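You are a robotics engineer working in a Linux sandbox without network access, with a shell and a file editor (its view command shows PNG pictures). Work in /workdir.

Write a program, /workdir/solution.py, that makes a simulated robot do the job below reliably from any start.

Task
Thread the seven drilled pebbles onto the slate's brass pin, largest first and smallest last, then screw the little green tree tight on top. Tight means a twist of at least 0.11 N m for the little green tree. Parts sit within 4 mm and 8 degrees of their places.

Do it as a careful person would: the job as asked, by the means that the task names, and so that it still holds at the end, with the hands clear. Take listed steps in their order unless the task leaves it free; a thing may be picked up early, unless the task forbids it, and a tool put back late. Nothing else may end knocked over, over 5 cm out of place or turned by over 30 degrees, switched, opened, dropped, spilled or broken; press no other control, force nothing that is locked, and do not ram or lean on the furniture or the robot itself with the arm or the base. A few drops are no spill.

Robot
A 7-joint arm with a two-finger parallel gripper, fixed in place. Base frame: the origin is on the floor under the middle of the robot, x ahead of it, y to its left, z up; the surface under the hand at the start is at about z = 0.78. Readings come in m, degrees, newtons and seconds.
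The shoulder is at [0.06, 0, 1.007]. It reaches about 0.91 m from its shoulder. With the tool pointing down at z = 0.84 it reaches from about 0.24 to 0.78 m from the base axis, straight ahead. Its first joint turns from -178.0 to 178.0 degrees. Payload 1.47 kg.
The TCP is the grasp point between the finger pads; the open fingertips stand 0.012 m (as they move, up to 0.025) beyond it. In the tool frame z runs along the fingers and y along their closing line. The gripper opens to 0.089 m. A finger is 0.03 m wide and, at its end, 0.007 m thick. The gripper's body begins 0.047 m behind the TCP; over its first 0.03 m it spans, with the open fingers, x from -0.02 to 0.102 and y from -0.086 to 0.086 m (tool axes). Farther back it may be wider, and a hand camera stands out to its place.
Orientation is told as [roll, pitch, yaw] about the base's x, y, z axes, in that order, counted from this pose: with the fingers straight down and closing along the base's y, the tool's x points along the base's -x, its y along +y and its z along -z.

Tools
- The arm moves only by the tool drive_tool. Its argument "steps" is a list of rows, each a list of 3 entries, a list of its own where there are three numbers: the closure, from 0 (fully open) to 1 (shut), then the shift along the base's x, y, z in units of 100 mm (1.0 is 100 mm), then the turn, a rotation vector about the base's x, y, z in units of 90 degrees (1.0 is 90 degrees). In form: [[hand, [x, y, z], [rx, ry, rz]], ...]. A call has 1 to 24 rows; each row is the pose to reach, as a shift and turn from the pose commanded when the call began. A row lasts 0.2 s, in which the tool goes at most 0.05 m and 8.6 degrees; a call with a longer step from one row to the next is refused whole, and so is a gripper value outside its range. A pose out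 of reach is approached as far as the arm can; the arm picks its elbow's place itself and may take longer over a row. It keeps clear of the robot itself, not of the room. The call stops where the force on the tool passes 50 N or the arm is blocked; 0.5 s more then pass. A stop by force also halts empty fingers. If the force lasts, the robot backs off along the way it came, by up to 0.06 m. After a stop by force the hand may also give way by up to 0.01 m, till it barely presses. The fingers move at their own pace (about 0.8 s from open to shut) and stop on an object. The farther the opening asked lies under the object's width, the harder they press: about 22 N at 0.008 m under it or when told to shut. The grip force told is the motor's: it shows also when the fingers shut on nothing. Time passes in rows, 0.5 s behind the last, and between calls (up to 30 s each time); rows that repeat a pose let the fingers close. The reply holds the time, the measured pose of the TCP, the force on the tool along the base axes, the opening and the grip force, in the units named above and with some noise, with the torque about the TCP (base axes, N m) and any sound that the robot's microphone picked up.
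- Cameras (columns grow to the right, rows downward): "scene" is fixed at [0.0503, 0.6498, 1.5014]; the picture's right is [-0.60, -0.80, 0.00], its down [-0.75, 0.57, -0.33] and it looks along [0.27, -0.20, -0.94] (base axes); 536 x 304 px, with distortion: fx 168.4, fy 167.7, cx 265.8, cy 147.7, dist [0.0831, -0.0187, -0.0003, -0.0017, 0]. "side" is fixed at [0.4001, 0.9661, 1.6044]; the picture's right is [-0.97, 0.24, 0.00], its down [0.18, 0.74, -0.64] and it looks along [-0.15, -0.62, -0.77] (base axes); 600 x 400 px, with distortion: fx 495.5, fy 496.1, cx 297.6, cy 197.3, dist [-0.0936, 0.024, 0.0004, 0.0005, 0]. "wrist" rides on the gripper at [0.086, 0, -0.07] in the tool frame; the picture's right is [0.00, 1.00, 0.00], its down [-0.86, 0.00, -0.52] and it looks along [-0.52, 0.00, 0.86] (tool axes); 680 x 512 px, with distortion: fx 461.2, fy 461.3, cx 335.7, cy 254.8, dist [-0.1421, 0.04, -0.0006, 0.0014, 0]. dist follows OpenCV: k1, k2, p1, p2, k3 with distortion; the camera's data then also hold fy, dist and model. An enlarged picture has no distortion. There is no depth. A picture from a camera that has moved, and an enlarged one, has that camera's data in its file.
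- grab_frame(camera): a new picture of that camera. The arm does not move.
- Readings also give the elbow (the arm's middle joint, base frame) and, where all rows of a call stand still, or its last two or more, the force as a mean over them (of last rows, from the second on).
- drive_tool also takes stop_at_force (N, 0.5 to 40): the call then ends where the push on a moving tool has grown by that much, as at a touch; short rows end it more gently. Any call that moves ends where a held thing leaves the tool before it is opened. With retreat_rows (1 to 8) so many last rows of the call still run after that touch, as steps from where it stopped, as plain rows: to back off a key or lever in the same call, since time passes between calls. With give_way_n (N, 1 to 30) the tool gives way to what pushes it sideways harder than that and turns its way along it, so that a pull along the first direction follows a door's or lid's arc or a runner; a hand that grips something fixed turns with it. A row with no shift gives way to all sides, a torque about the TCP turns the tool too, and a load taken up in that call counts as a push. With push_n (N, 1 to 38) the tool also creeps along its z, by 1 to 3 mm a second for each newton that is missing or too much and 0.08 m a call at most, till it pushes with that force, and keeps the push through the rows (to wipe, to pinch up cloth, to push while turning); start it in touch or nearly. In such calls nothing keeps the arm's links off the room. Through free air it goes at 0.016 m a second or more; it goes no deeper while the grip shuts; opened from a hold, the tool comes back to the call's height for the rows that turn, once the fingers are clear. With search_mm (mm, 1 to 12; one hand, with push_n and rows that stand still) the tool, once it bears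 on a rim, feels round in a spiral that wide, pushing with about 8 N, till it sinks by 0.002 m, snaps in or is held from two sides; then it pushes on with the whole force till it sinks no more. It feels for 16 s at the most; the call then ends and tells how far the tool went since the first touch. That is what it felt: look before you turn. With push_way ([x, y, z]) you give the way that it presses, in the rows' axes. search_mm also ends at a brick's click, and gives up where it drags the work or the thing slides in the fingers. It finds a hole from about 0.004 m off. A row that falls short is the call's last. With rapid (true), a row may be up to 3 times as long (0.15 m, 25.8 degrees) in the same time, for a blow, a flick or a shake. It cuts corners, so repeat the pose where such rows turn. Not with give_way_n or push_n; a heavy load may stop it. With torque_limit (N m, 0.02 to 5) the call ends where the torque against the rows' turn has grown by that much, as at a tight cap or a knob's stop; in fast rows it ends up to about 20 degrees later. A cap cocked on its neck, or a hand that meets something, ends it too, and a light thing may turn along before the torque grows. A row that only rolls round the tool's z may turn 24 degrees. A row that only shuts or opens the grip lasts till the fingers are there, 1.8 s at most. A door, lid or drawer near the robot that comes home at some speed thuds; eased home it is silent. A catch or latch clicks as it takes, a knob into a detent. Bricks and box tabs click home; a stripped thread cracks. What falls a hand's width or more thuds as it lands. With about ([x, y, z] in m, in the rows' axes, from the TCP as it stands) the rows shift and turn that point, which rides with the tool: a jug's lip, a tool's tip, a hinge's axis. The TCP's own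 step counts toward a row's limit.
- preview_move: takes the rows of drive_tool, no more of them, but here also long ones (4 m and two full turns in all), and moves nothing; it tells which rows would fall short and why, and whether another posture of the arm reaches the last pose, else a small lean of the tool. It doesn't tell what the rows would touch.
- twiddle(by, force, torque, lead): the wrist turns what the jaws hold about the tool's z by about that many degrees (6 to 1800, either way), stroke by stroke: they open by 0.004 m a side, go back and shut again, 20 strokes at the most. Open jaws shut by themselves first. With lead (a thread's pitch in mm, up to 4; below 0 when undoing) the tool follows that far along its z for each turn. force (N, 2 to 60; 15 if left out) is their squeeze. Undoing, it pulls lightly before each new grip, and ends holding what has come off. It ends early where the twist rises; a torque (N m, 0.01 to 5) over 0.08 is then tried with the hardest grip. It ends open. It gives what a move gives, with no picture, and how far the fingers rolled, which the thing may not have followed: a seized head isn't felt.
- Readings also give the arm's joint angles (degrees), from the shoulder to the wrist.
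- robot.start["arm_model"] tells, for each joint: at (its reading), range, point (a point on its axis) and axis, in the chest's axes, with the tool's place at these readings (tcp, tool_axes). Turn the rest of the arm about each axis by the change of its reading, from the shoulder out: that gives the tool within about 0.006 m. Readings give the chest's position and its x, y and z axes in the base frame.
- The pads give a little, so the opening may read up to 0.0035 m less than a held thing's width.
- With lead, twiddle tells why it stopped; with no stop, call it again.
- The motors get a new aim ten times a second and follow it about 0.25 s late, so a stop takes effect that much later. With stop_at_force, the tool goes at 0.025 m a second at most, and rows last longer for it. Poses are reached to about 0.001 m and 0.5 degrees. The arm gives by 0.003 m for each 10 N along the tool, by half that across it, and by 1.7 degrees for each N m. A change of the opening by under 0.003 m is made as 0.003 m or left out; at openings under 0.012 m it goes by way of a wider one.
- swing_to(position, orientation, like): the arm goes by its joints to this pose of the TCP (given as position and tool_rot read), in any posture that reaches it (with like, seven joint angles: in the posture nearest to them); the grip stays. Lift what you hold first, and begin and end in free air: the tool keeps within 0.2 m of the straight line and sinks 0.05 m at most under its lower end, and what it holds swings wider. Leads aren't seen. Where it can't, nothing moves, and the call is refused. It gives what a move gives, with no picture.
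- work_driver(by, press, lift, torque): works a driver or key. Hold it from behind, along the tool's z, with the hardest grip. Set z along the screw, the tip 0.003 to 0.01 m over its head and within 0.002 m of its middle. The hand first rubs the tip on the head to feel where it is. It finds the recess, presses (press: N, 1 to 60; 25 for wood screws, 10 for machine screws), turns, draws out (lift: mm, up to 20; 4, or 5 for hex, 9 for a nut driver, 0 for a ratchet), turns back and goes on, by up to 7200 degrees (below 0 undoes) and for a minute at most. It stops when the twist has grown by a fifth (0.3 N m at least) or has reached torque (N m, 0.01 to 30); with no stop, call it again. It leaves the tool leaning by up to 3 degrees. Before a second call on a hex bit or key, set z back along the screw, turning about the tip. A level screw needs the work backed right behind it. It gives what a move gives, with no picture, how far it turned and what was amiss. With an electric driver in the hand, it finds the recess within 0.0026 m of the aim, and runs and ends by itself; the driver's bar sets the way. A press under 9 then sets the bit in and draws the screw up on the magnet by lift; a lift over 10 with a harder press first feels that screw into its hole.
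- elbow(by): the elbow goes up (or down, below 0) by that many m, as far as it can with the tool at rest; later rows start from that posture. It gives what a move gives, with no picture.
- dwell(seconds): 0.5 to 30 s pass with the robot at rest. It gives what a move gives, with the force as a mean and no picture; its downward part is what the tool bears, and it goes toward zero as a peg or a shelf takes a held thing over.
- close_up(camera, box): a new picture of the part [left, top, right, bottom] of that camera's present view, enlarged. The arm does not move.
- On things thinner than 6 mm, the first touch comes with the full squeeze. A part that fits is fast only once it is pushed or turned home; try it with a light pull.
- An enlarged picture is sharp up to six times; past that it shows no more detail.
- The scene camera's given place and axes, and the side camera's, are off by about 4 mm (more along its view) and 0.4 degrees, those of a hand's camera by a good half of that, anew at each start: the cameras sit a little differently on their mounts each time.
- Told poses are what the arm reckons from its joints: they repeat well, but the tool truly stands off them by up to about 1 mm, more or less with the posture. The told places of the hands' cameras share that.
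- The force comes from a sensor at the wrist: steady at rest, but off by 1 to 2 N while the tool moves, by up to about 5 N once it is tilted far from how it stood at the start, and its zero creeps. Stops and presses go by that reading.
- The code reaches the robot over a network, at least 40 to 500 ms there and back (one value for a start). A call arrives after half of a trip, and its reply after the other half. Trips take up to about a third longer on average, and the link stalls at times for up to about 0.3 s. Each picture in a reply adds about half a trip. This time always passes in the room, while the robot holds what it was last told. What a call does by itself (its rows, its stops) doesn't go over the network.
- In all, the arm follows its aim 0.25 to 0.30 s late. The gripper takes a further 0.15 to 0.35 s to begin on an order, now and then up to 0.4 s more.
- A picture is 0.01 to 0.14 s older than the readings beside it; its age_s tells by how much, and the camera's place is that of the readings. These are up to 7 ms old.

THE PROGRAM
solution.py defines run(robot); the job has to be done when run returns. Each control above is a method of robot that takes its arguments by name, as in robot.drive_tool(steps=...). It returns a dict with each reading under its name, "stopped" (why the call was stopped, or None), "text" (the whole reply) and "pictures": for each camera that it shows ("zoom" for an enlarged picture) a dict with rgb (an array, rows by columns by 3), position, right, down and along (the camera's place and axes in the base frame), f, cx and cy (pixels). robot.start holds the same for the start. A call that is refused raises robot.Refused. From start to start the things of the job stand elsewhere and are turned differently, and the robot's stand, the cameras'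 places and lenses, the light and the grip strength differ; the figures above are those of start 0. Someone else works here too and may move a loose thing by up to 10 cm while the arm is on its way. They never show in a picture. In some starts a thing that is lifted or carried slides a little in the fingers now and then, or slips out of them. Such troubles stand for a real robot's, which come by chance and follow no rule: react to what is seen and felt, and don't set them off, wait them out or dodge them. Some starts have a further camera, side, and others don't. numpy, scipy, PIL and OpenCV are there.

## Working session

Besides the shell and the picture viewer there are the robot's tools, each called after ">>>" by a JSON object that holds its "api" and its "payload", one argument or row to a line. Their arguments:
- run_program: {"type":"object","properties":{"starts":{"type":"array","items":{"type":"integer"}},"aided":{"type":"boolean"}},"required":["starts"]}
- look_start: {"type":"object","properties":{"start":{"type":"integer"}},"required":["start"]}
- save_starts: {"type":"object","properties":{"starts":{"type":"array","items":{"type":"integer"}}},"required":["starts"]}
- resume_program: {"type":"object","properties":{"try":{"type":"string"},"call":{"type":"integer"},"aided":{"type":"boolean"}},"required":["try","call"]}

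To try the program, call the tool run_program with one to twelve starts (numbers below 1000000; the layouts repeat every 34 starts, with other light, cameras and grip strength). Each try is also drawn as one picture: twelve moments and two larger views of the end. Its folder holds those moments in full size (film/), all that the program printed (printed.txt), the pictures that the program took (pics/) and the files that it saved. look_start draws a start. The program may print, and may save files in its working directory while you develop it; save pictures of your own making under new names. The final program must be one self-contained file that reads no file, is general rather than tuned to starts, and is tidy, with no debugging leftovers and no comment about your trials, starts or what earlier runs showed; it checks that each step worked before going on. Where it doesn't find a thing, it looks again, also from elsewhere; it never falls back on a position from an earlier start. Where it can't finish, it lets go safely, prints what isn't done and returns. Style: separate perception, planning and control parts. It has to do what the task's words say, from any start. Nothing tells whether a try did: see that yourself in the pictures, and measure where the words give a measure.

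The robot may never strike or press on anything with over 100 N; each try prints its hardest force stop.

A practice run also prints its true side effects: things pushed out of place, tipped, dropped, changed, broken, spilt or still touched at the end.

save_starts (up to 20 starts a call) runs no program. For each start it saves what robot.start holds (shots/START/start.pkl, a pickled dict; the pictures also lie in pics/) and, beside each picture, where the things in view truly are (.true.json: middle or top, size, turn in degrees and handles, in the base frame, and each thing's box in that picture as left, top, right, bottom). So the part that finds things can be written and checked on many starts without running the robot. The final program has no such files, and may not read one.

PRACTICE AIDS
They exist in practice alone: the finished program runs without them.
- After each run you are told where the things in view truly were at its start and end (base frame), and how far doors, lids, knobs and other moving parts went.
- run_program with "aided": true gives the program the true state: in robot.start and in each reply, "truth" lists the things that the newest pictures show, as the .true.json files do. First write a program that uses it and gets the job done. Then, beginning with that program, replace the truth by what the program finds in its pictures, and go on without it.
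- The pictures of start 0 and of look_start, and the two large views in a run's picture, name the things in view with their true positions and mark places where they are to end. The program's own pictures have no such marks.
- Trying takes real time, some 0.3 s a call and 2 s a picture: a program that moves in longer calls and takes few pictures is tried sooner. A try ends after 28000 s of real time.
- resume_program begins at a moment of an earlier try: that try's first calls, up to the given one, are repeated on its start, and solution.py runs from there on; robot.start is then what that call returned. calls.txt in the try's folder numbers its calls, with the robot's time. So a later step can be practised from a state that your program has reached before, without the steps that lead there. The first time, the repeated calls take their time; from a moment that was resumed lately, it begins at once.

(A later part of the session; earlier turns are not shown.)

View /workdir/dev/m_side_0.jpg

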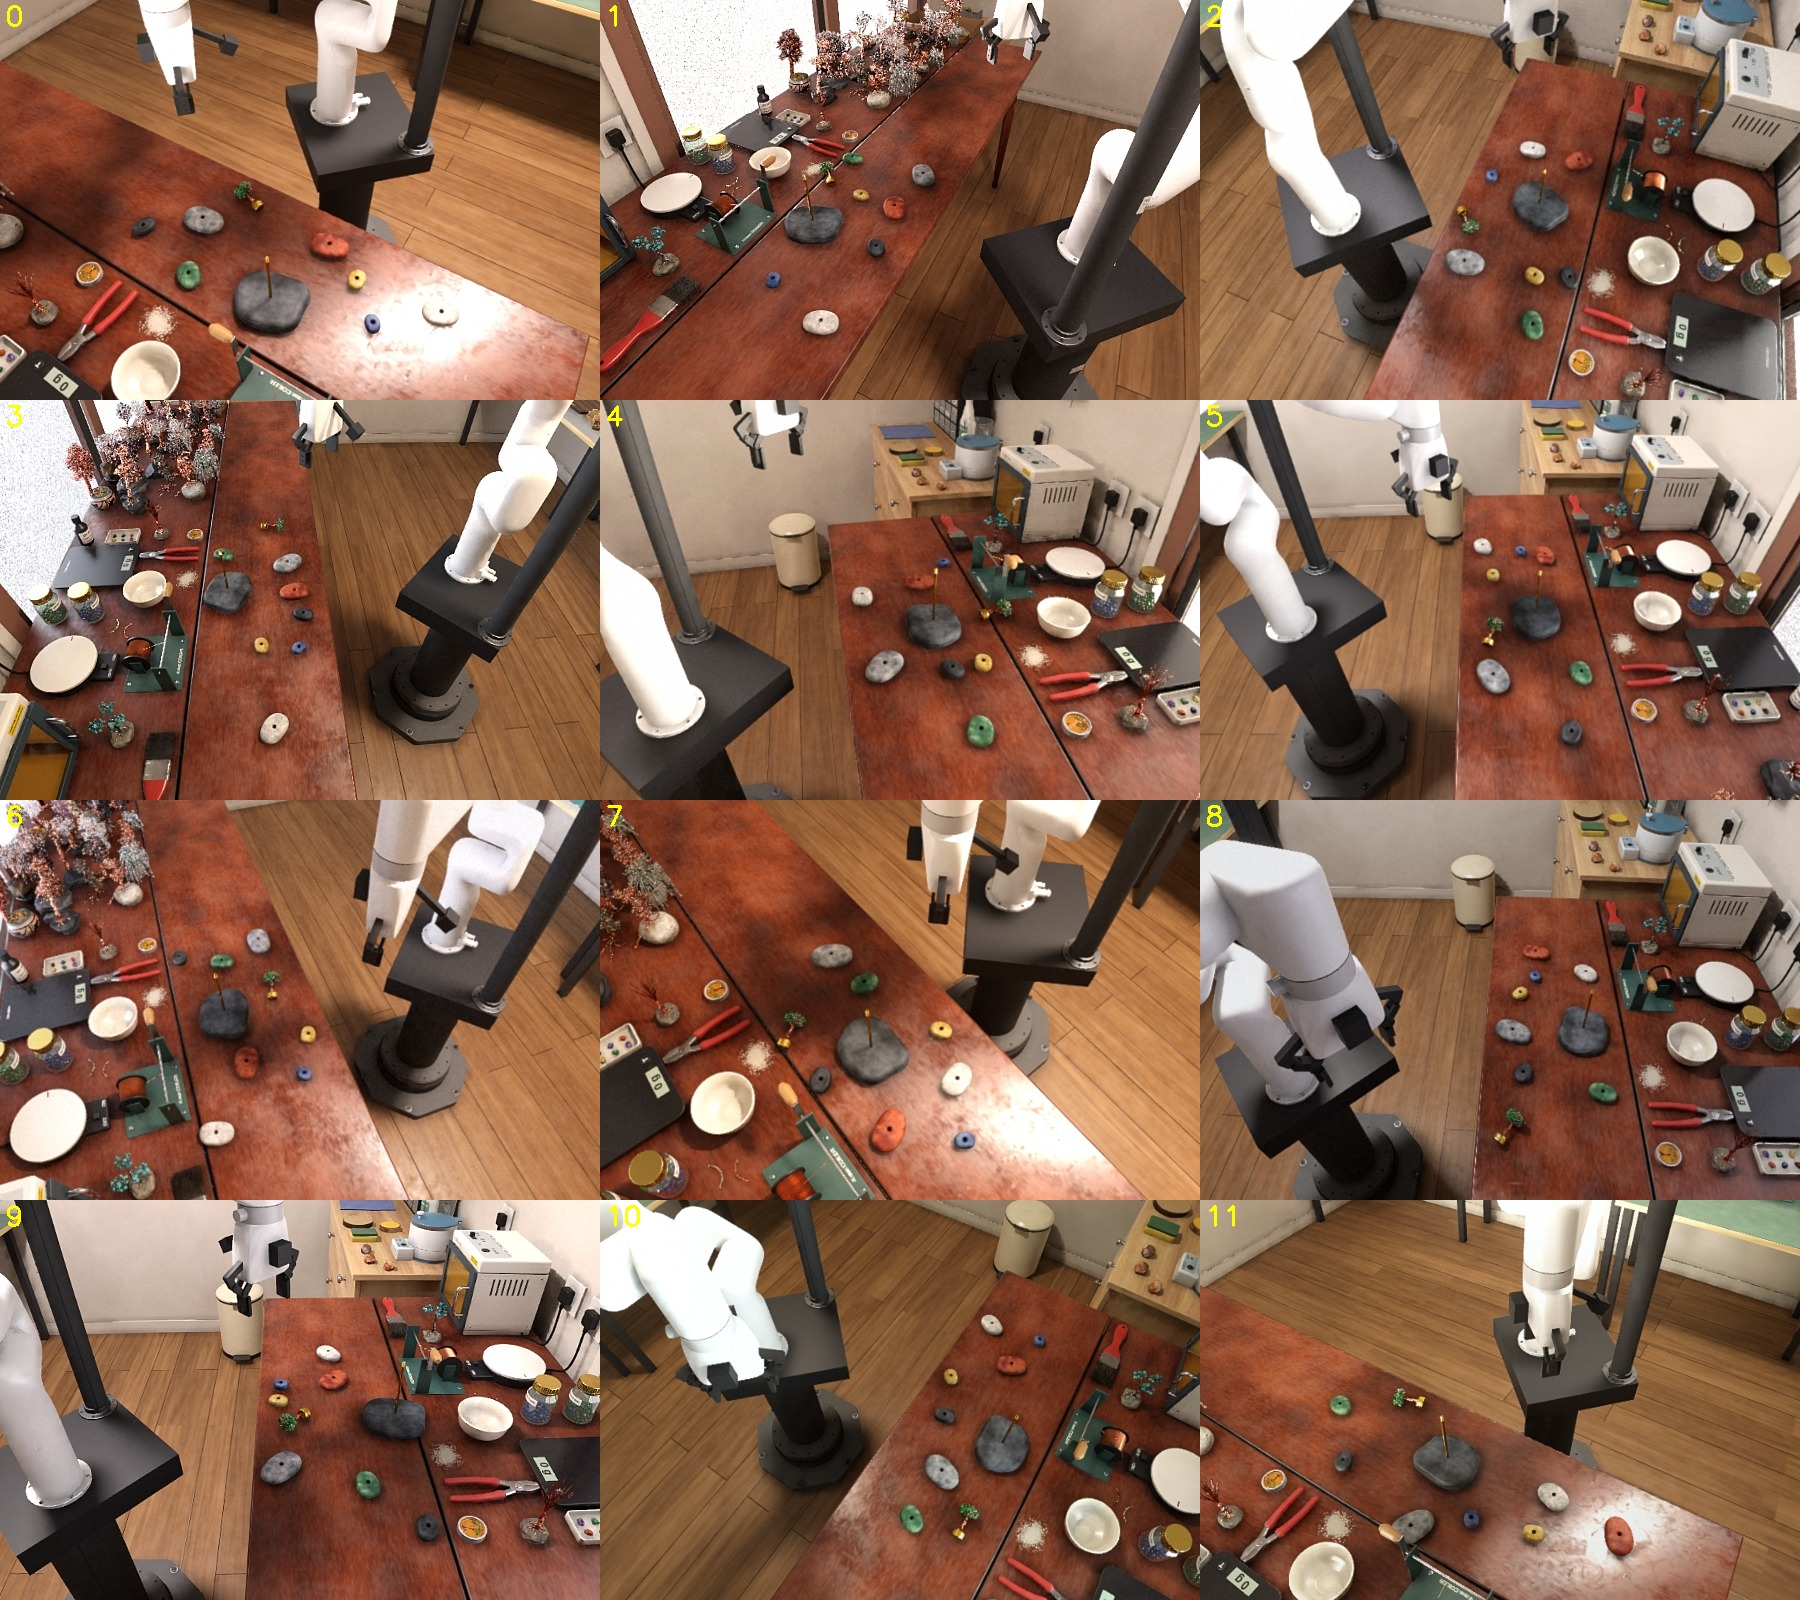

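View /workdir/dev/m_wrist_0.jpg

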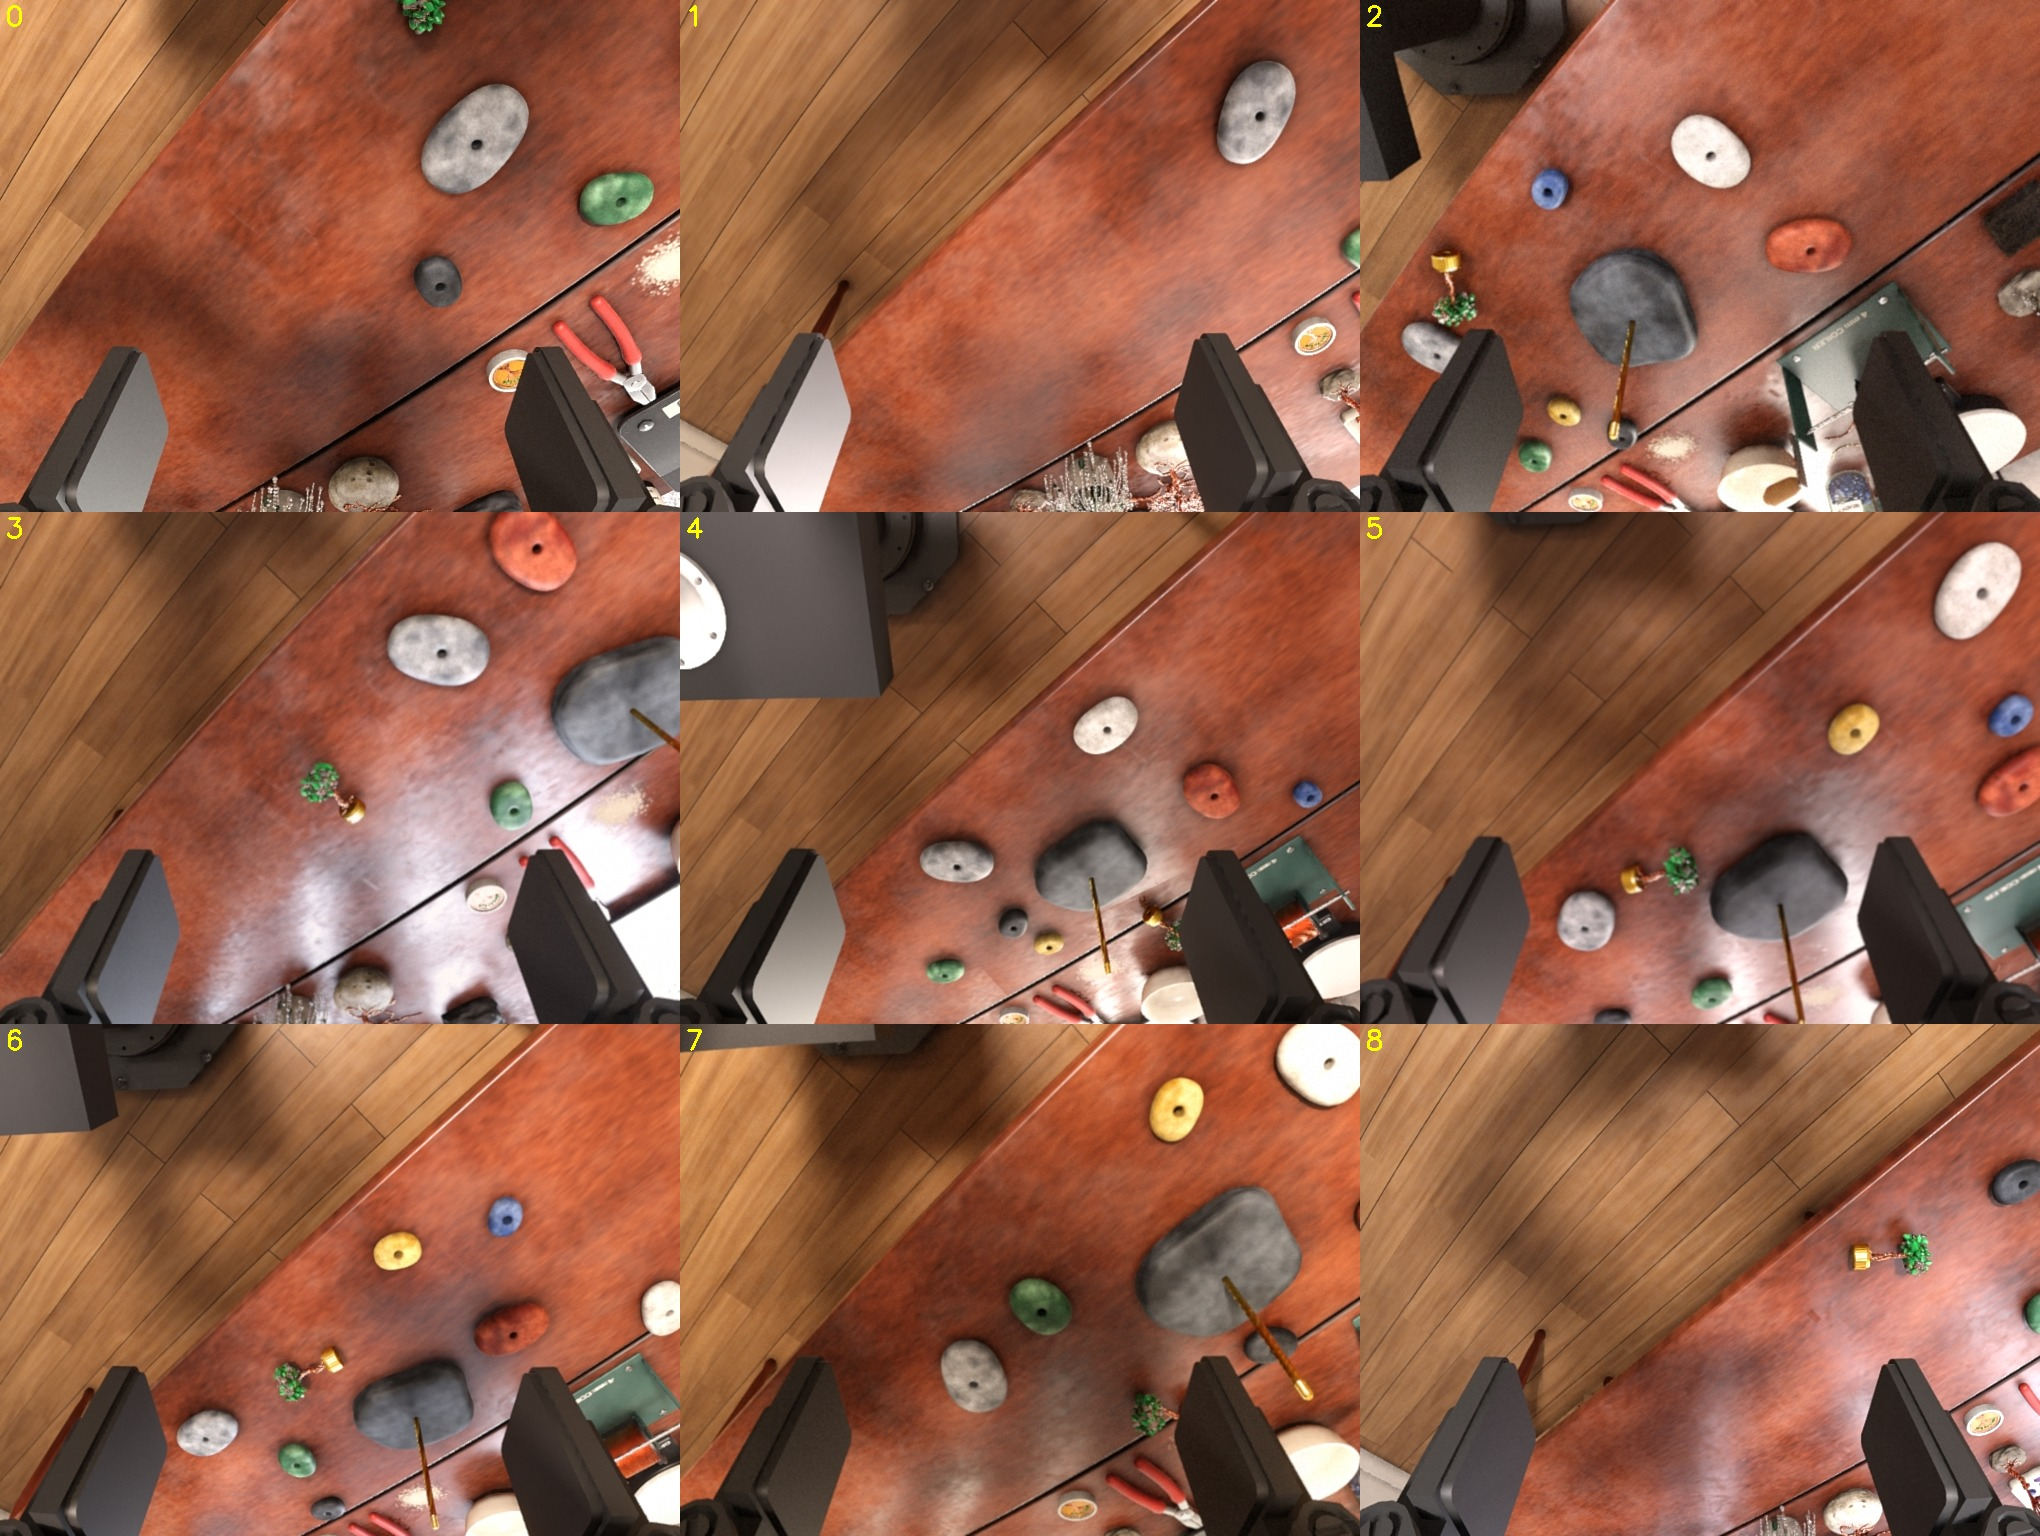

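```bash
cd /workdir; cat > dev/stats.py <<'E'
import pickle,json,glob,os,numpy as np,collections
import matplotlib
E
python3 dev/stats.py; pip list 2>/dev/null | head -40; cat > dev/stats.py <<'E'
import pickle,json,glob,os,numpy as np,collections
S=collections.defaultdict(list)
for n in range(34):
    T={}
    for f in glob.glob(f'shots/{n}/pics/*.true.json'):
        for t in json.load(open(f))['things']: T[t['name']]=t
    for k,t in T.items(): S[k].append((n,t))
    tr=T['little green tree']; sl=T['slate cairn base']
    s=pickle.load(open(f'shots/{n}/start.pkl','rb'))
    P=np.array([t['centre'][:2] for k,t in T.items() if 'pebble' in k])
    print(n,'slate',sl['centre'],'r=%.3f'%np.hypot(*sl['centre'][:2]),'az=%.0f'%np.degrees(np.arctan2(sl['centre'][1],sl['centre'][0])),'tree',tr['centre'],tr['yaw'],tr['tilt'],'r=%.2f'%np.hypot(*tr['centre'][:2]),'peb r %.2f..%.2f'%(np.hypot(*P.T).min(),np.hypot(*P.T).max()),len(P), 'az %.0f..%.0f'%(np.degrees(np.arctan2(P[:,1],P[:,0])).min(),np.degrees(np.arctan2(P[:,1],P[:,0])).max()), s['joint angles'])
for k,v in S.items():
    print(k,len(v),set(tuple(t.get('size',())) for n,t in v),set(tuple(t.get('foot_top_z',())) for n,t in v))
E
python3 dev/stats.py
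```

```text
0 slate [0.343, 0.536, 0.857] r=0.636 az=57 tree [0.335, 0.29, 0.799] 116.0 80 r=0.44 peb r 0.49..0.66 7 az 29..85 [46.7, -9.9, -14.4, 114.9, -2.6, 74.9, -146.8]
1 slate [0.288, 0.601, 0.857] r=0.666 az=64 tree [0.455, 0.53, 0.799] 179.0 80 r=0.70 peb r 0.48..0.72 7 az 37..88 [80.3, -43.7, -41.7, 119.9, -27.6, 95.1, -135.1]
2 slate [0.284, 0.457, 0.857] r=0.538 az=58 tree [0.25, 0.285, 0.799] 178.0 80 r=0.38 peb r 0.42..0.65 7 az 30..77 [86.8, 7.6, 0.1, 90.6, 0.0, 81.9, -93.1]
3 slate [0.492, 0.556, 0.857] r=0.742 az=48 tree [0.584, 0.286, 0.799] 40.0 80 r=0.65 peb r 0.56..0.77 7 az 38..79 [38.5, -3.6, 0.5, 99.3, 0.0, 84.3, -140.9]
4 slate [0.369, 0.453, 0.857] r=0.584 az=51 tree [0.464, 0.565, 0.799] -129.0 80 r=0.73 peb r 0.46..0.74 7 az 24..70 [88.1, -21.2, 1.3, 111.0, 0.5, 90.2, -90.6]
5 slate [0.528, 0.413, 0.857] r=0.670 az=38 tree [0.489, 0.298, 0.799] -66.0 80 r=0.57 peb r 0.57..0.80 7 az 16..66 [57.5, -16.7, -0.1, 122.7, 0.0, 74.1, -122.5]
6 slate [0.467, 0.531, 0.857] r=0.707 az=49 tree [0.4, 0.414, 0.799] 118.0 80 r=0.58 peb r 0.56..0.85 7 az 29..69 [76.1, -5.0, 1.3, 102.7, 0.1, 82.3, -102.6]
7 slate [0.334, 0.489, 0.857] r=0.592 az=56 tree [0.492, 0.471, 0.799] 77.0 80 r=0.68 peb r 0.48..0.70 7 az 32..77 [62.3, -22.7, -0.6, 127.4, -0.3, 75.3, -118.3]
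8 slate [0.436, 0.574, 0.857] r=0.721 az=53 tree [0.495, 0.277, 0.799] -82.0 80 r=0.57 peb r 0.56..0.80 7 az 40..77 [67.5, -36.3, -34.8, 119.4, -19.8, 91.6, -142.4]
9 slate [0.45, 0.572, 0.857] r=0.728 az=52 tree [0.307, 0.419, 0.799] 90.0 80 r=0.52 peb r 0.49..0.75 7 az 30..74 [65.5, -5.5, 2.1, 110.0, 0.2, 75.5, -112.4]
10 slate [0.486, 0.527, 0.857] r=0.717 az=47 tree [0.635, 0.392, 0.799] -43.0 80 r=0.75 peb r 0.54..0.76 7 az 25..77 [74.9, -48.8, -45.1, 126.2, -32.2, 92.2, -140.0]
11 slate [0.381, 0.365, 0.857] r=0.528 az=44 tree [0.44, 0.181, 0.799] 156.0 80 r=0.48 peb r 0.54..0.69 7 az 14..80 [69.0, -15.5, 0.2, 117.0, 0.1, 78.5, -110.8]
12 slate [0.455, 0.524, 0.857] r=0.694 az=49 tree [0.149, 0.576, 0.799] -112.0 80 r=0.59 peb r 0.49..0.73 7 az 23..78 [98.3, 4.7, 17.4, 95.4, -1.4, 80.2, -64.1]
13 slate [0.377, 0.348, 0.857] r=0.513 az=43 tree [0.127, 0.443, 0.799] 16.0 80 r=0.46 peb r 0.41..0.65 7 az 17..83 [52.6, -19.1, 0.5, 124.3, 0.2, 74.8, -127.0]
14 slate [0.288, 0.443, 0.857] r=0.528 az=57 tree [0.047, 0.47, 0.799] -11.0 80 r=0.47 peb r 0.44..0.72 7 az 23..77 [96.4, 1.4, 1.6, 93.8, -0.1, 84.8, -82.0]
15 slate [0.424, 0.505, 0.857] r=0.659 az=50 tree [0.654, 0.409, 0.799] -7.0 80 r=0.77 peb r 0.54..0.80 7 az 28..73 [89.3, -30.8, -56.9, 118.8, -25.8, 80.3, -138.7]
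16 slate [0.402, 0.562, 0.857] r=0.691 az=54 tree [0.316, 0.43, 0.799] 72.0 80 r=0.53 peb r 0.53..0.76 7 az 28..85 [58.8, -7.8, 0.6, 106.4, 0.1, 81.3, -120.6]
17 slate [0.345, 0.486, 0.857] r=0.596 az=55 tree [0.273, 0.364, 0.799] -123.0 80 r=0.46 peb r 0.51..0.70 7 az 24..80 [72.5, -7.9, 0.6, 107.3, 0.1, 80.5, -106.9]
18 slate [0.33, 0.501, 0.857] r=0.600 az=57 tree [0.456, 0.391, 0.799] -88.0 80 r=0.60 peb r 0.44..0.71 7 az 32..85 [57.6, 4.8, 2.5, 86.5, -0.2, 88.7, -119.9]
19 slate [0.13, 0.514, 0.857] r=0.530 az=76 tree [0.234, 0.297, 0.799] -51.0 80 r=0.38 peb r 0.41..0.71 7 az 32..88 [103.1, -16.8, 0.5, 109.8, 0.1, 87.0, -76.5]
20 slate [0.385, 0.532, 0.857] r=0.657 az=54 tree [0.36, 0.347, 0.799] 66.0 80 r=0.50 peb r 0.53..0.75 7 az 27..76 [70.4, -37.3, -36.2, 127.4, -21.0, 84.5, -137.8]
21 slate [0.458, 0.377, 0.857] r=0.593 az=39 tree [0.251, 0.315, 0.799] -102.0 80 r=0.40 peb r 0.46..0.68 7 az 18..86 [45.1, -13.8, -6.8, 112.3, -1.6, 81.3, -141.2]
22 slate [0.403, 0.401, 0.857] r=0.569 az=45 tree [0.236, 0.363, 0.799] 85.0 80 r=0.43 peb r 0.46..0.62 7 az 17..81 [63.9, -11.3, 0.5, 102.6, 0.1, 88.7, -115.6]
23 slate [0.461, 0.542, 0.857] r=0.712 az=50 tree [0.629, 0.324, 0.799] -131.0 80 r=0.71 peb r 0.54..0.79 7 az 35..75 [95.4, 3.4, 0.4, 89.7, 0.0, 86.9, -84.2]
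24 slate [0.416, 0.59, 0.857] r=0.722 az=55 tree [0.265, 0.473, 0.799] 21.0 80 r=0.54 peb r 0.52..0.76 7 az 28..79 [78.5, -1.4, 0.2, 107.3, 0.0, 74.1, -101.3]
25 slate [0.299, 0.447, 0.857] r=0.538 az=56 tree [0.511, 0.522, 0.799] 54.0 80 r=0.73 peb r 0.53..0.69 7 az 25..75 [56.6, -20.5, -19.5, 118.5, -6.8, 81.0, -140.7]
26 slate [0.456, 0.562, 0.857] r=0.724 az=51 tree [0.595, 0.262, 0.799] 4.0 80 r=0.65 peb r 0.50..0.77 7 az 33..83 [50.6, 2.6, 2.7, 95.4, -0.1, 82.0, -126.7]
27 slate [0.438, 0.379, 0.857] r=0.579 az=41 tree [0.492, 0.17, 0.799] -55.0 80 r=0.52 peb r 0.43..0.70 7 az 27..75 [60.2, 0.6, 0.6, 98.5, 0.0, 80.9, -119.2]
28 slate [0.293, 0.521, 0.857] r=0.598 az=61 tree [0.437, 0.463, 0.799] 108.0 80 r=0.64 peb r 0.44..0.72 7 az 33..89 [75.4, -1.8, 1.4, 98.4, 0.0, 83.4, -103.2]
29 slate [0.299, 0.524, 0.857] r=0.603 az=60 tree [0.425, 0.254, 0.799] -161.0 80 r=0.50 peb r 0.50..0.74 7 az 39..87 [67.9, -32.0, -29.1, 118.4, -14.9, 90.1, -137.4]
30 slate [0.394, 0.457, 0.857] r=0.603 az=49 tree [0.227, 0.529, 0.799] 156.0 80 r=0.58 peb r 0.59..0.81 7 az 24..72 [92.5, 7.7, 0.3, 88.8, -0.1, 83.6, -87.2]
31 slate [0.407, 0.488, 0.857] r=0.635 az=50 tree [0.094, 0.563, 0.799] -157.0 80 r=0.57 peb r 0.41..0.64 7 az 24..69 [86.5, -38.9, -51.5, 114.8, -29.5, 91.6, -138.8]
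32 slate [0.253, 0.486, 0.857] r=0.548 az=62 tree [0.298, 0.587, 0.799] 146.0 80 r=0.66 peb r 0.40..0.68 7 az 38..94 [60.1, -0.7, 2.1, 104.8, 0.0, 75.9, -117.9]
33 slate [0.418, 0.584, 0.857] r=0.718 az=54 tree [0.279, 0.507, 0.799] 94.0 80 r=0.58 peb r 0.58..0.87 7 az 29..79 [59.8, 1.1, 1.0, 90.1, 0.0, 88.8, -119.2]
slate cairn base 34 {(0.137, 0.114, 0.155)} {(0.78, 0.935)}
grey drilled pebble 34 {(0.085, 0.056, 0.019)} {(0.78, 0.799)}
red drilled pebble 34 {(0.076, 0.051, 0.018)} {(0.78, 0.798)}
white drilled pebble 34 {(0.066, 0.047, 0.018)} {(0.78, 0.798)}
green drilled pebble 34 {(0.057, 0.042, 0.017)} {(0.78, 0.797)}
black drilled pebble 34 {(0.05, 0.037, 0.017)} {(0.78, 0.797)}
yellow drilled pebble 34 {(0.042, 0.032, 0.016)} {(0.78, 0.796)}
blue drilled pebble 34 {(0.035, 0.027, 0.016)} {(0.78, 0.796)}
little green tree 34 {(0.044, 0.044, 0.07)} {(0.771, 0.827)}
tree pendant in its resin mould 3 {(0.048, 0.048, 0.012)} {(0.78, 0.792)}
pliers 3 {(0.173, 0.04, 0.016)} {(0.778, 0.797)}
coiler crank 16 {()} {()}
coiler reel 5 {()} {()}
bead dish 2 {(0.11, 0.107, 0.051)} {(0.78, 0.831)}
twisted copper offcut 1 {(0.049, 0.018, 0.004)} {(0.779, 0.784)}Traceback (most recent call last):
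  File "/workdir/dev/stats.py", line 2, in <module>
    import matplotlib
ModuleNotFoundError: No module named 'matplotlib'
```

>>> {"api": "look_start", "payload": {
  "start": 2
}}

```text
t: 0.0
position: [0.0878, 0.5159, 1.0716]
tool_rot: [0.0, 0.0, 0.0]
wrist_force: [0.0, 0.0, 0.0]
moment: [0.0, 0.0, 0.0]
opening: 0.0889
grip_force: 0.1
joint angles: [86.8, 7.6, 0.1, 90.6, 0.0, 81.9, -93.1]
elbow: [0.065, 0.091, 1.2908]
chest position: [-0.0002, -0.0001, 1.007]
chest axes: [[1.0, 0.0, 0.0], [0.0, 1.0, 0.0], [0.0, 0.0, 1.0]]
pictures: runs/003_start2/pics/000_scene.png, runs/003_start2/pics/000_wrist.png, runs/003_start2/pics/000_side.png
```

View /workdir/runs/003_start2/pics/000_wrist.png

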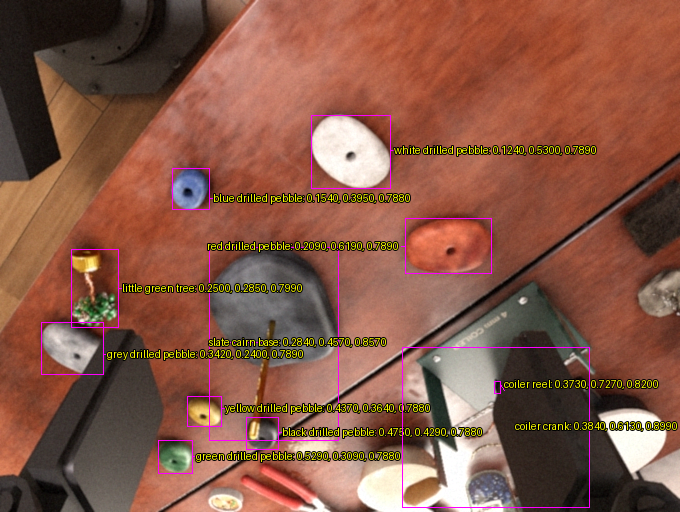

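```bash
cd /workdir; python3 -m pip list 2>/dev/null; python3 --version; free -g; which gcc g++ cc clang; cat > dev/layout.py <<'E'
import pickle,json,glob,os,numpy as np,cv2
# rectified top views from the side camera
def rect(p,z=0.78,x0=-0.2,x1=1.0,y0=-0.1,y1=1.1,res=0.002):
    xs=np.arange(x1,x0,-res); ys=np.arange(y1,y0,-res)
    X,Y=np.meshgrid(xs,ys,indexing='ij')
    P=np.stack([X,Y,np.full_like(X,z)],-1)-p['position']
    a=P@p['right']/(P@p['along']); b=P@p['down']/(P@p['along'])
    k1,k2,p1,p2,_=p['dist']; r2=a*a+b*b; d=1+k1*r2+k2*r2*r2
    u=p['f']*(a*d+2*p1*a*b+p2*(r2+2*a*a))+p['cx']; v=p['fy']*(b*d+p1*(r2+2*b*b)+2*p2*a*b)+p['cy']
    return cv2.remap(p['rgb'],u.astype('f'),v.astype('f'),1)[:,:,::-1].copy()
ims=[]
for n in (2,3,6,9,19,33):
    s=pickle.load(open(f'shots/{n}/start.pkl','rb'))
    im=rect(s['pictures']['side']); cv2.circle(im,(550,500),5,(0,255,0),-1); cv2.circle(im,(550,470),390,(0,255,0),1); ims.append(im)
cv2.imwrite('dev/top.jpg',np.vstack([np.hstack(ims[:3]),np.hstack(ims[3:])]))
E
python3 dev/layout.py
```

```text
Python 3.13.15
               total        used        free      shared  buff/cache   available
Mem:               3           0           3           0           0           3
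Swap:              0           0           0which: no gcc in (/usr/local/sbin:/usr/local/bin:/usr/sbin:/usr/bin:/sbin:/bin)
which: no g++ in (/usr/local/sbin:/usr/local/bin:/usr/sbin:/usr/bin:/sbin:/bin)
which: no cc in (/usr/local/sbin:/usr/local/bin:/usr/sbin:/usr/bin:/sbin:/bin)
which: no clang in (/usr/local/sbin:/usr/local/bin:/usr/sbin:/usr/bin:/sbin:/bin)
```

View /workdir/dev/top.jpg

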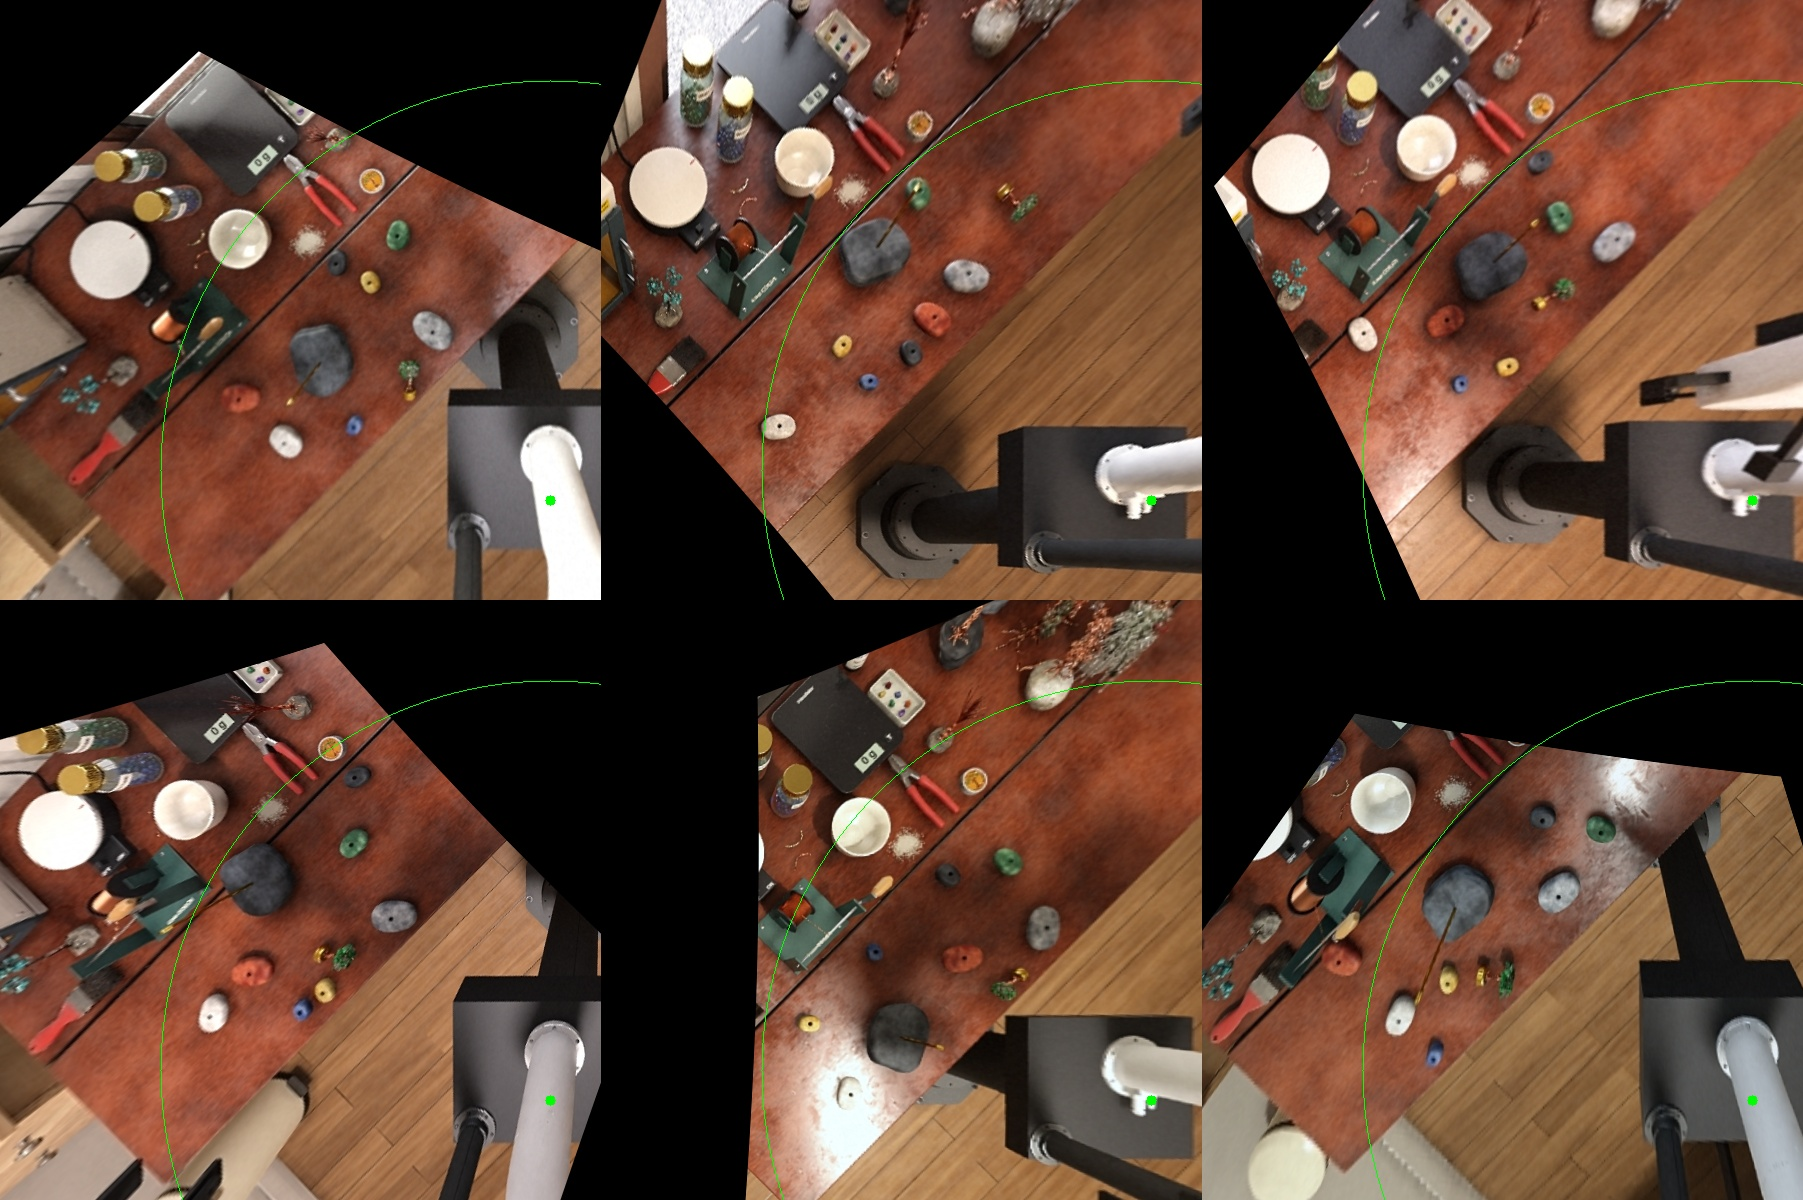

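```bash
cd /workdir; cat > dev/lib0.py <<'E'
import numpy as np, cv2, pickle
from scipy.spatial.transform import Rotation as Rot
R0=np.diag([-1.,1,-1])
def rpy2R(r): return Rot.from_euler('xyz',r,degrees=True).as_matrix()@R0
def R2rpy(R): return Rot.from_matrix(R@R0).as_euler('xyz',degrees=True)
def tilted(az,tilt):
    """tool x (camera side) toward azimuth az; tool z leans toward az by tilt (camera up)"""
    a,t=np.radians([az,tilt]); h=np.array([np.cos(a),np.sin(a),0]); up=np.array([0,0,1.])
    z=h*np.sin(t)-up*np.cos(t); x=h*np.cos(t)+up*np.sin(t)
    return np.stack([x,np.cross(z,x),z],1)
def project(p,P):
    P=np.asarray(P,float)-p['position']
    a=P@p['right']/(P@p['along']); b=P@p['down']/(P@p['along'])
    k1,k2,p1,p2,_=p.get('dist',[0]*5); r2=a*a+b*b; d=1+k1*r2+k2*r2*r2
    return np.stack([p['f']*(a*d+2*p1*a*b+p2*(r2+2*a*a))+p['cx'], p.get('fy',p['f'])*(b*d+p1*(r2+2*b*b)+2*p2*a*b)+p['cy']],-1)
class Arm:
    def __init__(s,robot):
        s.r=robot; s.last=robot.start; s.p=np.array(s.last['position']); s.R=rpy2R(s.last['tool_rot']); s.g=0.0
    def note(s,o,tag=''):
        s.last=o
        print(tag,'t',o['t'],o['position'],o['tool_rot'],'F',o['wrist_force'],'M',o['moment'],'op',o['opening'],o['grip_force'],'q',o['joint angles'],'STOP' if o['stopped'] else '',o['stopped'] or '',list(o.get('pictures',{})))
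        return o
    def sync(s):
        s.p=np.array(s.last['position']); s.R=rpy2R(s.last['tool_rot'])
    def move(s,p=None,R=None,g=None,step=0.045,dstep=8,hold=0,tag='move',**kw):
        p=s.p if p is None else np.array(p,float); R=s.R if R is None else R
        if g is not None: s.g=g
        while True:
            d=p-s.p; rv=Rot.from_matrix(R@s.R.T).as_rotvec()
            n=max(1,int(np.ceil(max(np.linalg.norm(d)/step,np.degrees(np.linalg.norm(rv))/dstep))))
            m=min(n,24-hold)
            rows=[[s.g,list(d*(i+1)/n*10),list(rv*(i+1)/n/(np.pi/2))] for i in range(m)]
            if m==n: rows+=[rows[-1]]*hold
            o=s.note(s.r.drive_tool(steps=rows,**kw),tag)
            if o['stopped']: s.sync(); return o
            s.p=s.p+d*m/n; s.R=Rot.from_rotvec(rv*m/n).as_matrix()@s.R
            if m==n: return o
    def swing(s,p,R,like=None):
        kw={} if like is None else {'like':list(like)}
        o=s.note(s.r.swing_to(position=list(map(float,p)),orientation=list(map(float,R2rpy(R))),**kw),'swing')
        s.p=np.array(p,float); s.R=R
        return o
    def zoom(s,cam,P,half,pic=None):
        pic=pic or s.r.grab_frame(camera=cam)['pictures'][cam]
        u,v=project(pic,P)
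        return s.r.close_up(camera=cam,box=[int(u-half),int(v-half*.75),int(u+half),int(v+half*.75)])
E
cat dev/lib0.py > solution.py; cat >> solution.py <<'E'
def run(robot):
    a=Arm(robot)
    T={t['name']:t for t in robot.start['truth']}
    print(robot.start['truth'])
    side=robot.start['pictures']['side']
    # gripper portraits
    P=np.array([0.36,0.50,1.10])
    o=a.move(P,tilted(166,0),hold=1); print(o['text']); print(o.keys())
    o=a.zoom('side',P+[0,0,0.07],130,side); print(o['text']); print({k:v for k,v in o['pictures']['zoom'].items() if k!='rgb'})
    a.move(P,tilted(166,0)@Rot.from_euler('x',0,degrees=True).as_matrix(),g=0.75,hold=4)
    a.zoom('side',P+[0,0,0.07],130,side)
    a.move(P,tilted(76,0),hold=1)
    a.zoom('side',P+[0,0,0.07],130,side)
    a.move(P,tilted(76,35),hold=1)
    a.zoom('side',P+[0,0,0.07],130,side)
    a.move(g=0,hold=4)
    a.zoom('side',P+[0,0,0.07],130,side)
    c=np.array(T['slate cairn base']['centre']); top=np.array([c[0],c[1],0.935])
    a.move(top+[0,0,0.04],tilted(57,31),hold=1)
    a.zoom('wrist',top,100)
    a.move(top+[-0.02,-0.03,0.05],tilted(57,0),hold=1)
    a.zoom('wrist',top,100)
    c=np.array(T['little green tree']['centre'])
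    a.move(c+[0,0,0.2],tilted(57,31),hold=1)
    a.move(c+[0,0,0.06],tilted(57,31),hold=1)
    a.zoom('wrist',c,150)
    a.move(c+[0,0,0.06],tilted(116,0),hold=1)
    a.zoom('wrist',c,150)
    a.move(c+[0,0,0.06],tilted(26,0),hold=1)
    a.zoom('wrist',c,150)
E
```

```text
(no output)
```

>>> {"api": "run_program", "payload": {
  "starts": [0],
  "aided": true
}}

```text
start 0: the program ran to its end; ended at 27 s after 26 calls; force stops 0; side effects: none; picture: runs/004_start0/film.png
truly, at the start (base frame, m): slate cairn base middle [0.343, 0.536, 0.857], turned -32.0 degrees; grey drilled pebble middle [0.439, 0.32, 0.789], turned 143.0 degrees; red drilled pebble middle [0.204, 0.445, 0.789], turned -32.0 degrees; white drilled pebble middle [0.05, 0.635, 0.789], turned 159.0 degrees; green drilled pebble middle [0.482, 0.444, 0.788], turned -79.0 degrees; black drilled pebble middle [0.562, 0.309, 0.788], turned 27.0 degrees; yellow drilled pebble middle [0.176, 0.53, 0.788], turned 52.0 degrees; blue drilled pebble middle [0.176, 0.623, 0.788], turned -94.0 degrees; little green tree middle [0.335, 0.29, 0.799], turned 116.0 degrees; tree pendant in its resin mould middle [0.672, 0.396, 0.786], turned -45.0 degrees; pliers middle [0.663, 0.498, 0.788], turned 45.0 degrees
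truly, at the end (base frame, m): slate cairn base middle [0.343, 0.536, 0.857], turned -32.0 degrees; grey drilled pebble middle [0.439, 0.32, 0.789], turned 143.0 degrees; red drilled pebble middle [0.204, 0.445, 0.789], turned -32.0 degrees; white drilled pebble middle [0.05, 0.635, 0.789], turned 159.0 degrees; green drilled pebble middle [0.482, 0.444, 0.788], turned -79.0 degrees; black drilled pebble middle [0.562, 0.309, 0.788], turned 27.0 degrees; yellow drilled pebble middle [0.176, 0.53, 0.788], turned 52.0 degrees; blue drilled pebble middle [0.176, 0.623, 0.788], turned -94.0 degrees; little green tree middle [0.335, 0.29, 0.799], turned 116.0 degrees; tree pendant in its resin mould middle [0.672, 0.396, 0.786], turned -45.0 degrees; coiler crank middle [0.419, 0.649, 0.899], turned to 0.0 degrees (shut 0.0, open 360.0); pliers middle [0.663, 0.498, 0.788], turned 45.0 degrees; bead dish middle [0.565, 0.637, 0.806], turned -45.0 degrees
truly, parts that move: coiler crank turns from 0 (shut) to 360 (open) degrees: 0 at the start, 0 to 0 on the way, 0 at the end; coiler reel turns from 0 (shut) to 360 (open) degrees: 0 at the start, 0 to 0 on the way, 0 at the end

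tool_rot: [0.1, -0.2, -14.0]
wrist_force: [-0.4, 0.0, 0.1]
moment: [0.0, -0.06, 0.0]
opening: 0.0887
grip_force: 0.0
joint angles: [58.7, 24.2, 0.6, 63.1, -0.4, 92.6, -106.8]
elbow: [0.1469, 0.1441, 1.253]
joints allow a turn about the tool's z of: [290.0, -70.0]
chest position: [0.0, -0.0001, 1.007]
chest axes: [[1.0, 0.0, 0.0], [0.0, 1.0, 0.0], [0.0, 0.0, 1.0]]
dict_keys(['stopped', 'text', 't', 'position', 'tool_rot', 'wrist_force', 'moment', 'opening', 'grip_force', 'joint angles', 'elbow', "joints allow a turn about the tool's z of", 'chest position', 'chest axes', 'truth', 'pictures'])
1.99 times; it has an f, cx and cy of its own
{'position': array([0.4001, 0.9661, 1.6044]), 'right': array([-0.9706,  0.2409,  0.    ]), 'down': array([ 0.1848,  0.7448, -0.6412]), 'along': array([-0.1544, -0.6223, -0.7674]), 'f': 985.2, 'cx': 418.1, 'cy': 319.8, 'age_s': 0.026}
move t 5.1 [0.3598, 0.4997, 1.0998] [0.1, -0.2, -14.0] F [-0.2, 0.0, 0.1] M [0.0, -0.02, 0.0] op 0.0229 0.1 q [58.7, 24.2, 0.6, 63.1, -0.4, 92.6, -106.8]   []
move t 8.5 [0.3605, 0.5, 1.1004] [0.2, -0.1, -104.3] F [0.0, -0.1, 0.1] M [0.02, 0.0, 0.0] op 0.0229 0.1 q [67.3, 25.0, -12.5, 62.3, 5.1, 93.2, -19.5]   []
move t 10.4 [0.36, 0.5, 1.1002] [-0.1, 34.8, -104.2] F [0.0, 0.0, 0.0] M [0.0, 0.0, 0.01] op 0.0229 0.0 q [67.4, -3.1, -11.0, 111.8, 16.9, 39.3, -29.8]   []
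move t 13.2 [0.36, 0.5001, 1.1003] [-0.1, 34.8, -104.2] F [-0.1, 0.0, 0.2] M [-0.02, -0.02, -0.01] op 0.0887 0.1 q [67.4, -3.1, -11.0, 111.8, 16.9, 39.3, -29.8]   []
move t 14.7 [0.3429, 0.5365, 0.975] [-0.1, 30.8, -123.1] F [-0.2, 0.0, 0.2] M [-0.03, -0.03, -0.01] op 0.0887 0.0 q [70.2, 8.3, -7.8, 118.2, -4.7, 23.0, 9.7]   []
move t 16.6 [0.3231, 0.5063, 0.9851] [0.1, 0.1, -123.1] F [0.1, 0.1, 0.3] M [-0.02, 0.01, 0.01] op 0.0887 0.2 q [71.6, 19.3, -10.8, 89.5, 3.6, 71.5, 3.3]   []
move t 18.7 [0.3348, 0.2897, 0.9995] [0.0, 31.1, -123.1] F [-0.3, -0.1, -0.1] M [0.01, -0.03, -0.01] op 0.0887 0.0 q [62.8, -37.1, -18.6, 155.1, -9.6, 30.1, -5.2]   []
move t 20.4 [0.335, 0.2898, 0.8585] [0.1, 31.0, -123.0] F [-0.1, -0.1, 0.3] M [-0.01, 0.0, 0.0] op 0.0887 0.0 q [75.2, -14.9, -33.5, 166.0, -4.0, -3.5, -12.5]   []
move t 23.2 [0.3353, 0.2905, 0.8595] [0.0, -0.1, -63.9] F [-0.1, -0.2, -0.1] M [0.02, -0.02, 0.0] op 0.0887 0.1 q [97.5, -5.8, -50.8, 140.4, -6.7, 43.6, -64.4]   []
move t 26.7 [0.3358, 0.2899, 0.8594] [0.0, -0.1, -154.0] F [-0.1, 0.0, -0.2] M [0.0, -0.02, 0.0] op 0.0887 0.0 q [86.2, -4.9, -39.7, 140.5, -4.5, 43.4, 23.9]   []
```

```bash
cd /workdir; ls runs/004_start0 runs/004_start0/pics; head -c 1500 runs/004_start0/printed.txt; cat > dev/mt.py <<'E'
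import sys,cv2,numpy as np
out,cols=sys.argv[1],int(sys.argv[2]); fs=sys.argv[3:]
import os
sc=float(os.environ.get('S',1))
ims=[cv2.imread(f) for f in fs]
ims=[cv2.resize(i,None,fx=sc,fy=sc,interpolation=cv2.INTER_AREA) for i in ims]
h=max(i.shape[0] for i in ims); w=max(i.shape[1] for i in ims)
rows=(len(ims)+cols-1)//cols
M=np.zeros((rows*h,cols*w,3),np.uint8)
for k,(i,f) in enumerate(zip(ims,fs)):
    i=i.copy(); cv2.putText(i,'/'.join(f.split('/')[-3::2])[:-4],(3,14),0,0.45,(0,255,255),1)
    M[k//cols*h:k//cols*h+i.shape[0],k%cols*w:k%cols*w+i.shape[1]]=i
cv2.imwrite(out,M,[1,90])
E
python3 dev/mt.py dev/a.jpg 3 $(ls runs/004_start0/pics/*zoom*.png | head -5); python3 dev/mt.py dev/b.jpg 3 $(ls runs/004_start0/pics/*zoom*.png | tail -5)
```

```text
runs/004_start0:
calls.txt
film
film.png
pics
printed.txt
solution.py

runs/004_start0/pics:
000_scene.json
000_scene.png
000_side.json
000_side.png
000_wrist.json
000_wrist.png
002_zoom.json
002_zoom.png
005_zoom.json
005_zoom.png
007_zoom.json
007_zoom.png
010_zoom.json
010_zoom.png
012_zoom.json
012_zoom.png
014_wrist.json
014_wrist.png
015_zoom.json
015_zoom.png
018_wrist.json
018_wrist.png
019_zoom.json
019_zoom.png
022_wrist.json
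022_wrist.png
023_zoom.json
023_zoom.png
026_wrist.json
026_wrist.png
027_zoom.json
027_zoom.png
029_wrist.json
029_wrist.png
030_zoom.json
030_zoom.png
[{'name': 'slate cairn base', 'centre': [0.343, 0.536, 0.857], 'size': [0.137, 0.114, 0.155], 'yaw': -32.0, 'tilt': 0, 'foot_top_z': [0.78, 0.935]}, {'name': 'grey drilled pebble', 'centre': [0.439, 0.32, 0.789], 'size': [0.085, 0.056, 0.019], 'yaw': 143.0, 'tilt': 0, 'foot_top_z': [0.78, 0.799]}, {'name': 'red drilled pebble', 'centre': [0.204, 0.445, 0.789], 'size': [0.076, 0.051, 0.018], 'yaw': -32.0, 'tilt': 0, 'foot_top_z': [0.78, 0.798]}, {'name': 'white drilled pebble', 'centre': [0.05, 0.635, 0.789], 'size': [0.066, 0.047, 0.018], 'yaw': 159.0, 'tilt': 0, 'foot_top_z': [0.78, 0.798]}, {'name': 'green drilled pebble', 'centre': [0.482, 0.444, 0.788], 'size': [0.057, 0.042, 0.017], 'yaw': -79.0, 'tilt': 0, 'foot_top_z': [0.78, 0.797]}, {'name': 'black drilled pebble', 'centre': [0.562, 0.309, 0.788], 'size': [0.05, 0.037, 0.017], 'yaw': 27.0, 'tilt': 0, 'foot_top_z': [0.78, 0.797]}, {'name': 'yellow drilled pebble', 'centre': [0.176, 0.53, 0.788], 'size': [0.042, 0.032, 0.016], 'yaw': 52.0, 'tilt': 0, 'foot_top_z': [0.78, 0.796]}, {'name': 'blue drilled pebble', 'centre': [0.176, 0.623, 0.788], 'size': [0.035, 0.027, 0.016], 'yaw': -94.0, 'tilt': 0, 'foot_top_z': [0.78, 0.796]}, {'name': 'little green tree', 'centre': [0.335, 0.29, 0.799], 'size': [0.044, 0.044, 0.07], 'yaw': 116.0, 'tilt': 80, 'foot_top_z': [0.771, 0.827]}, {'name': 'tree pendant in its resin mould', 'centre': [0.672, 0.396, 0.786], 'size': [0.048, 0.048, 0.012], 'yaw': -45.0, 'tilt': 0, 'foot_top_z': 
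```

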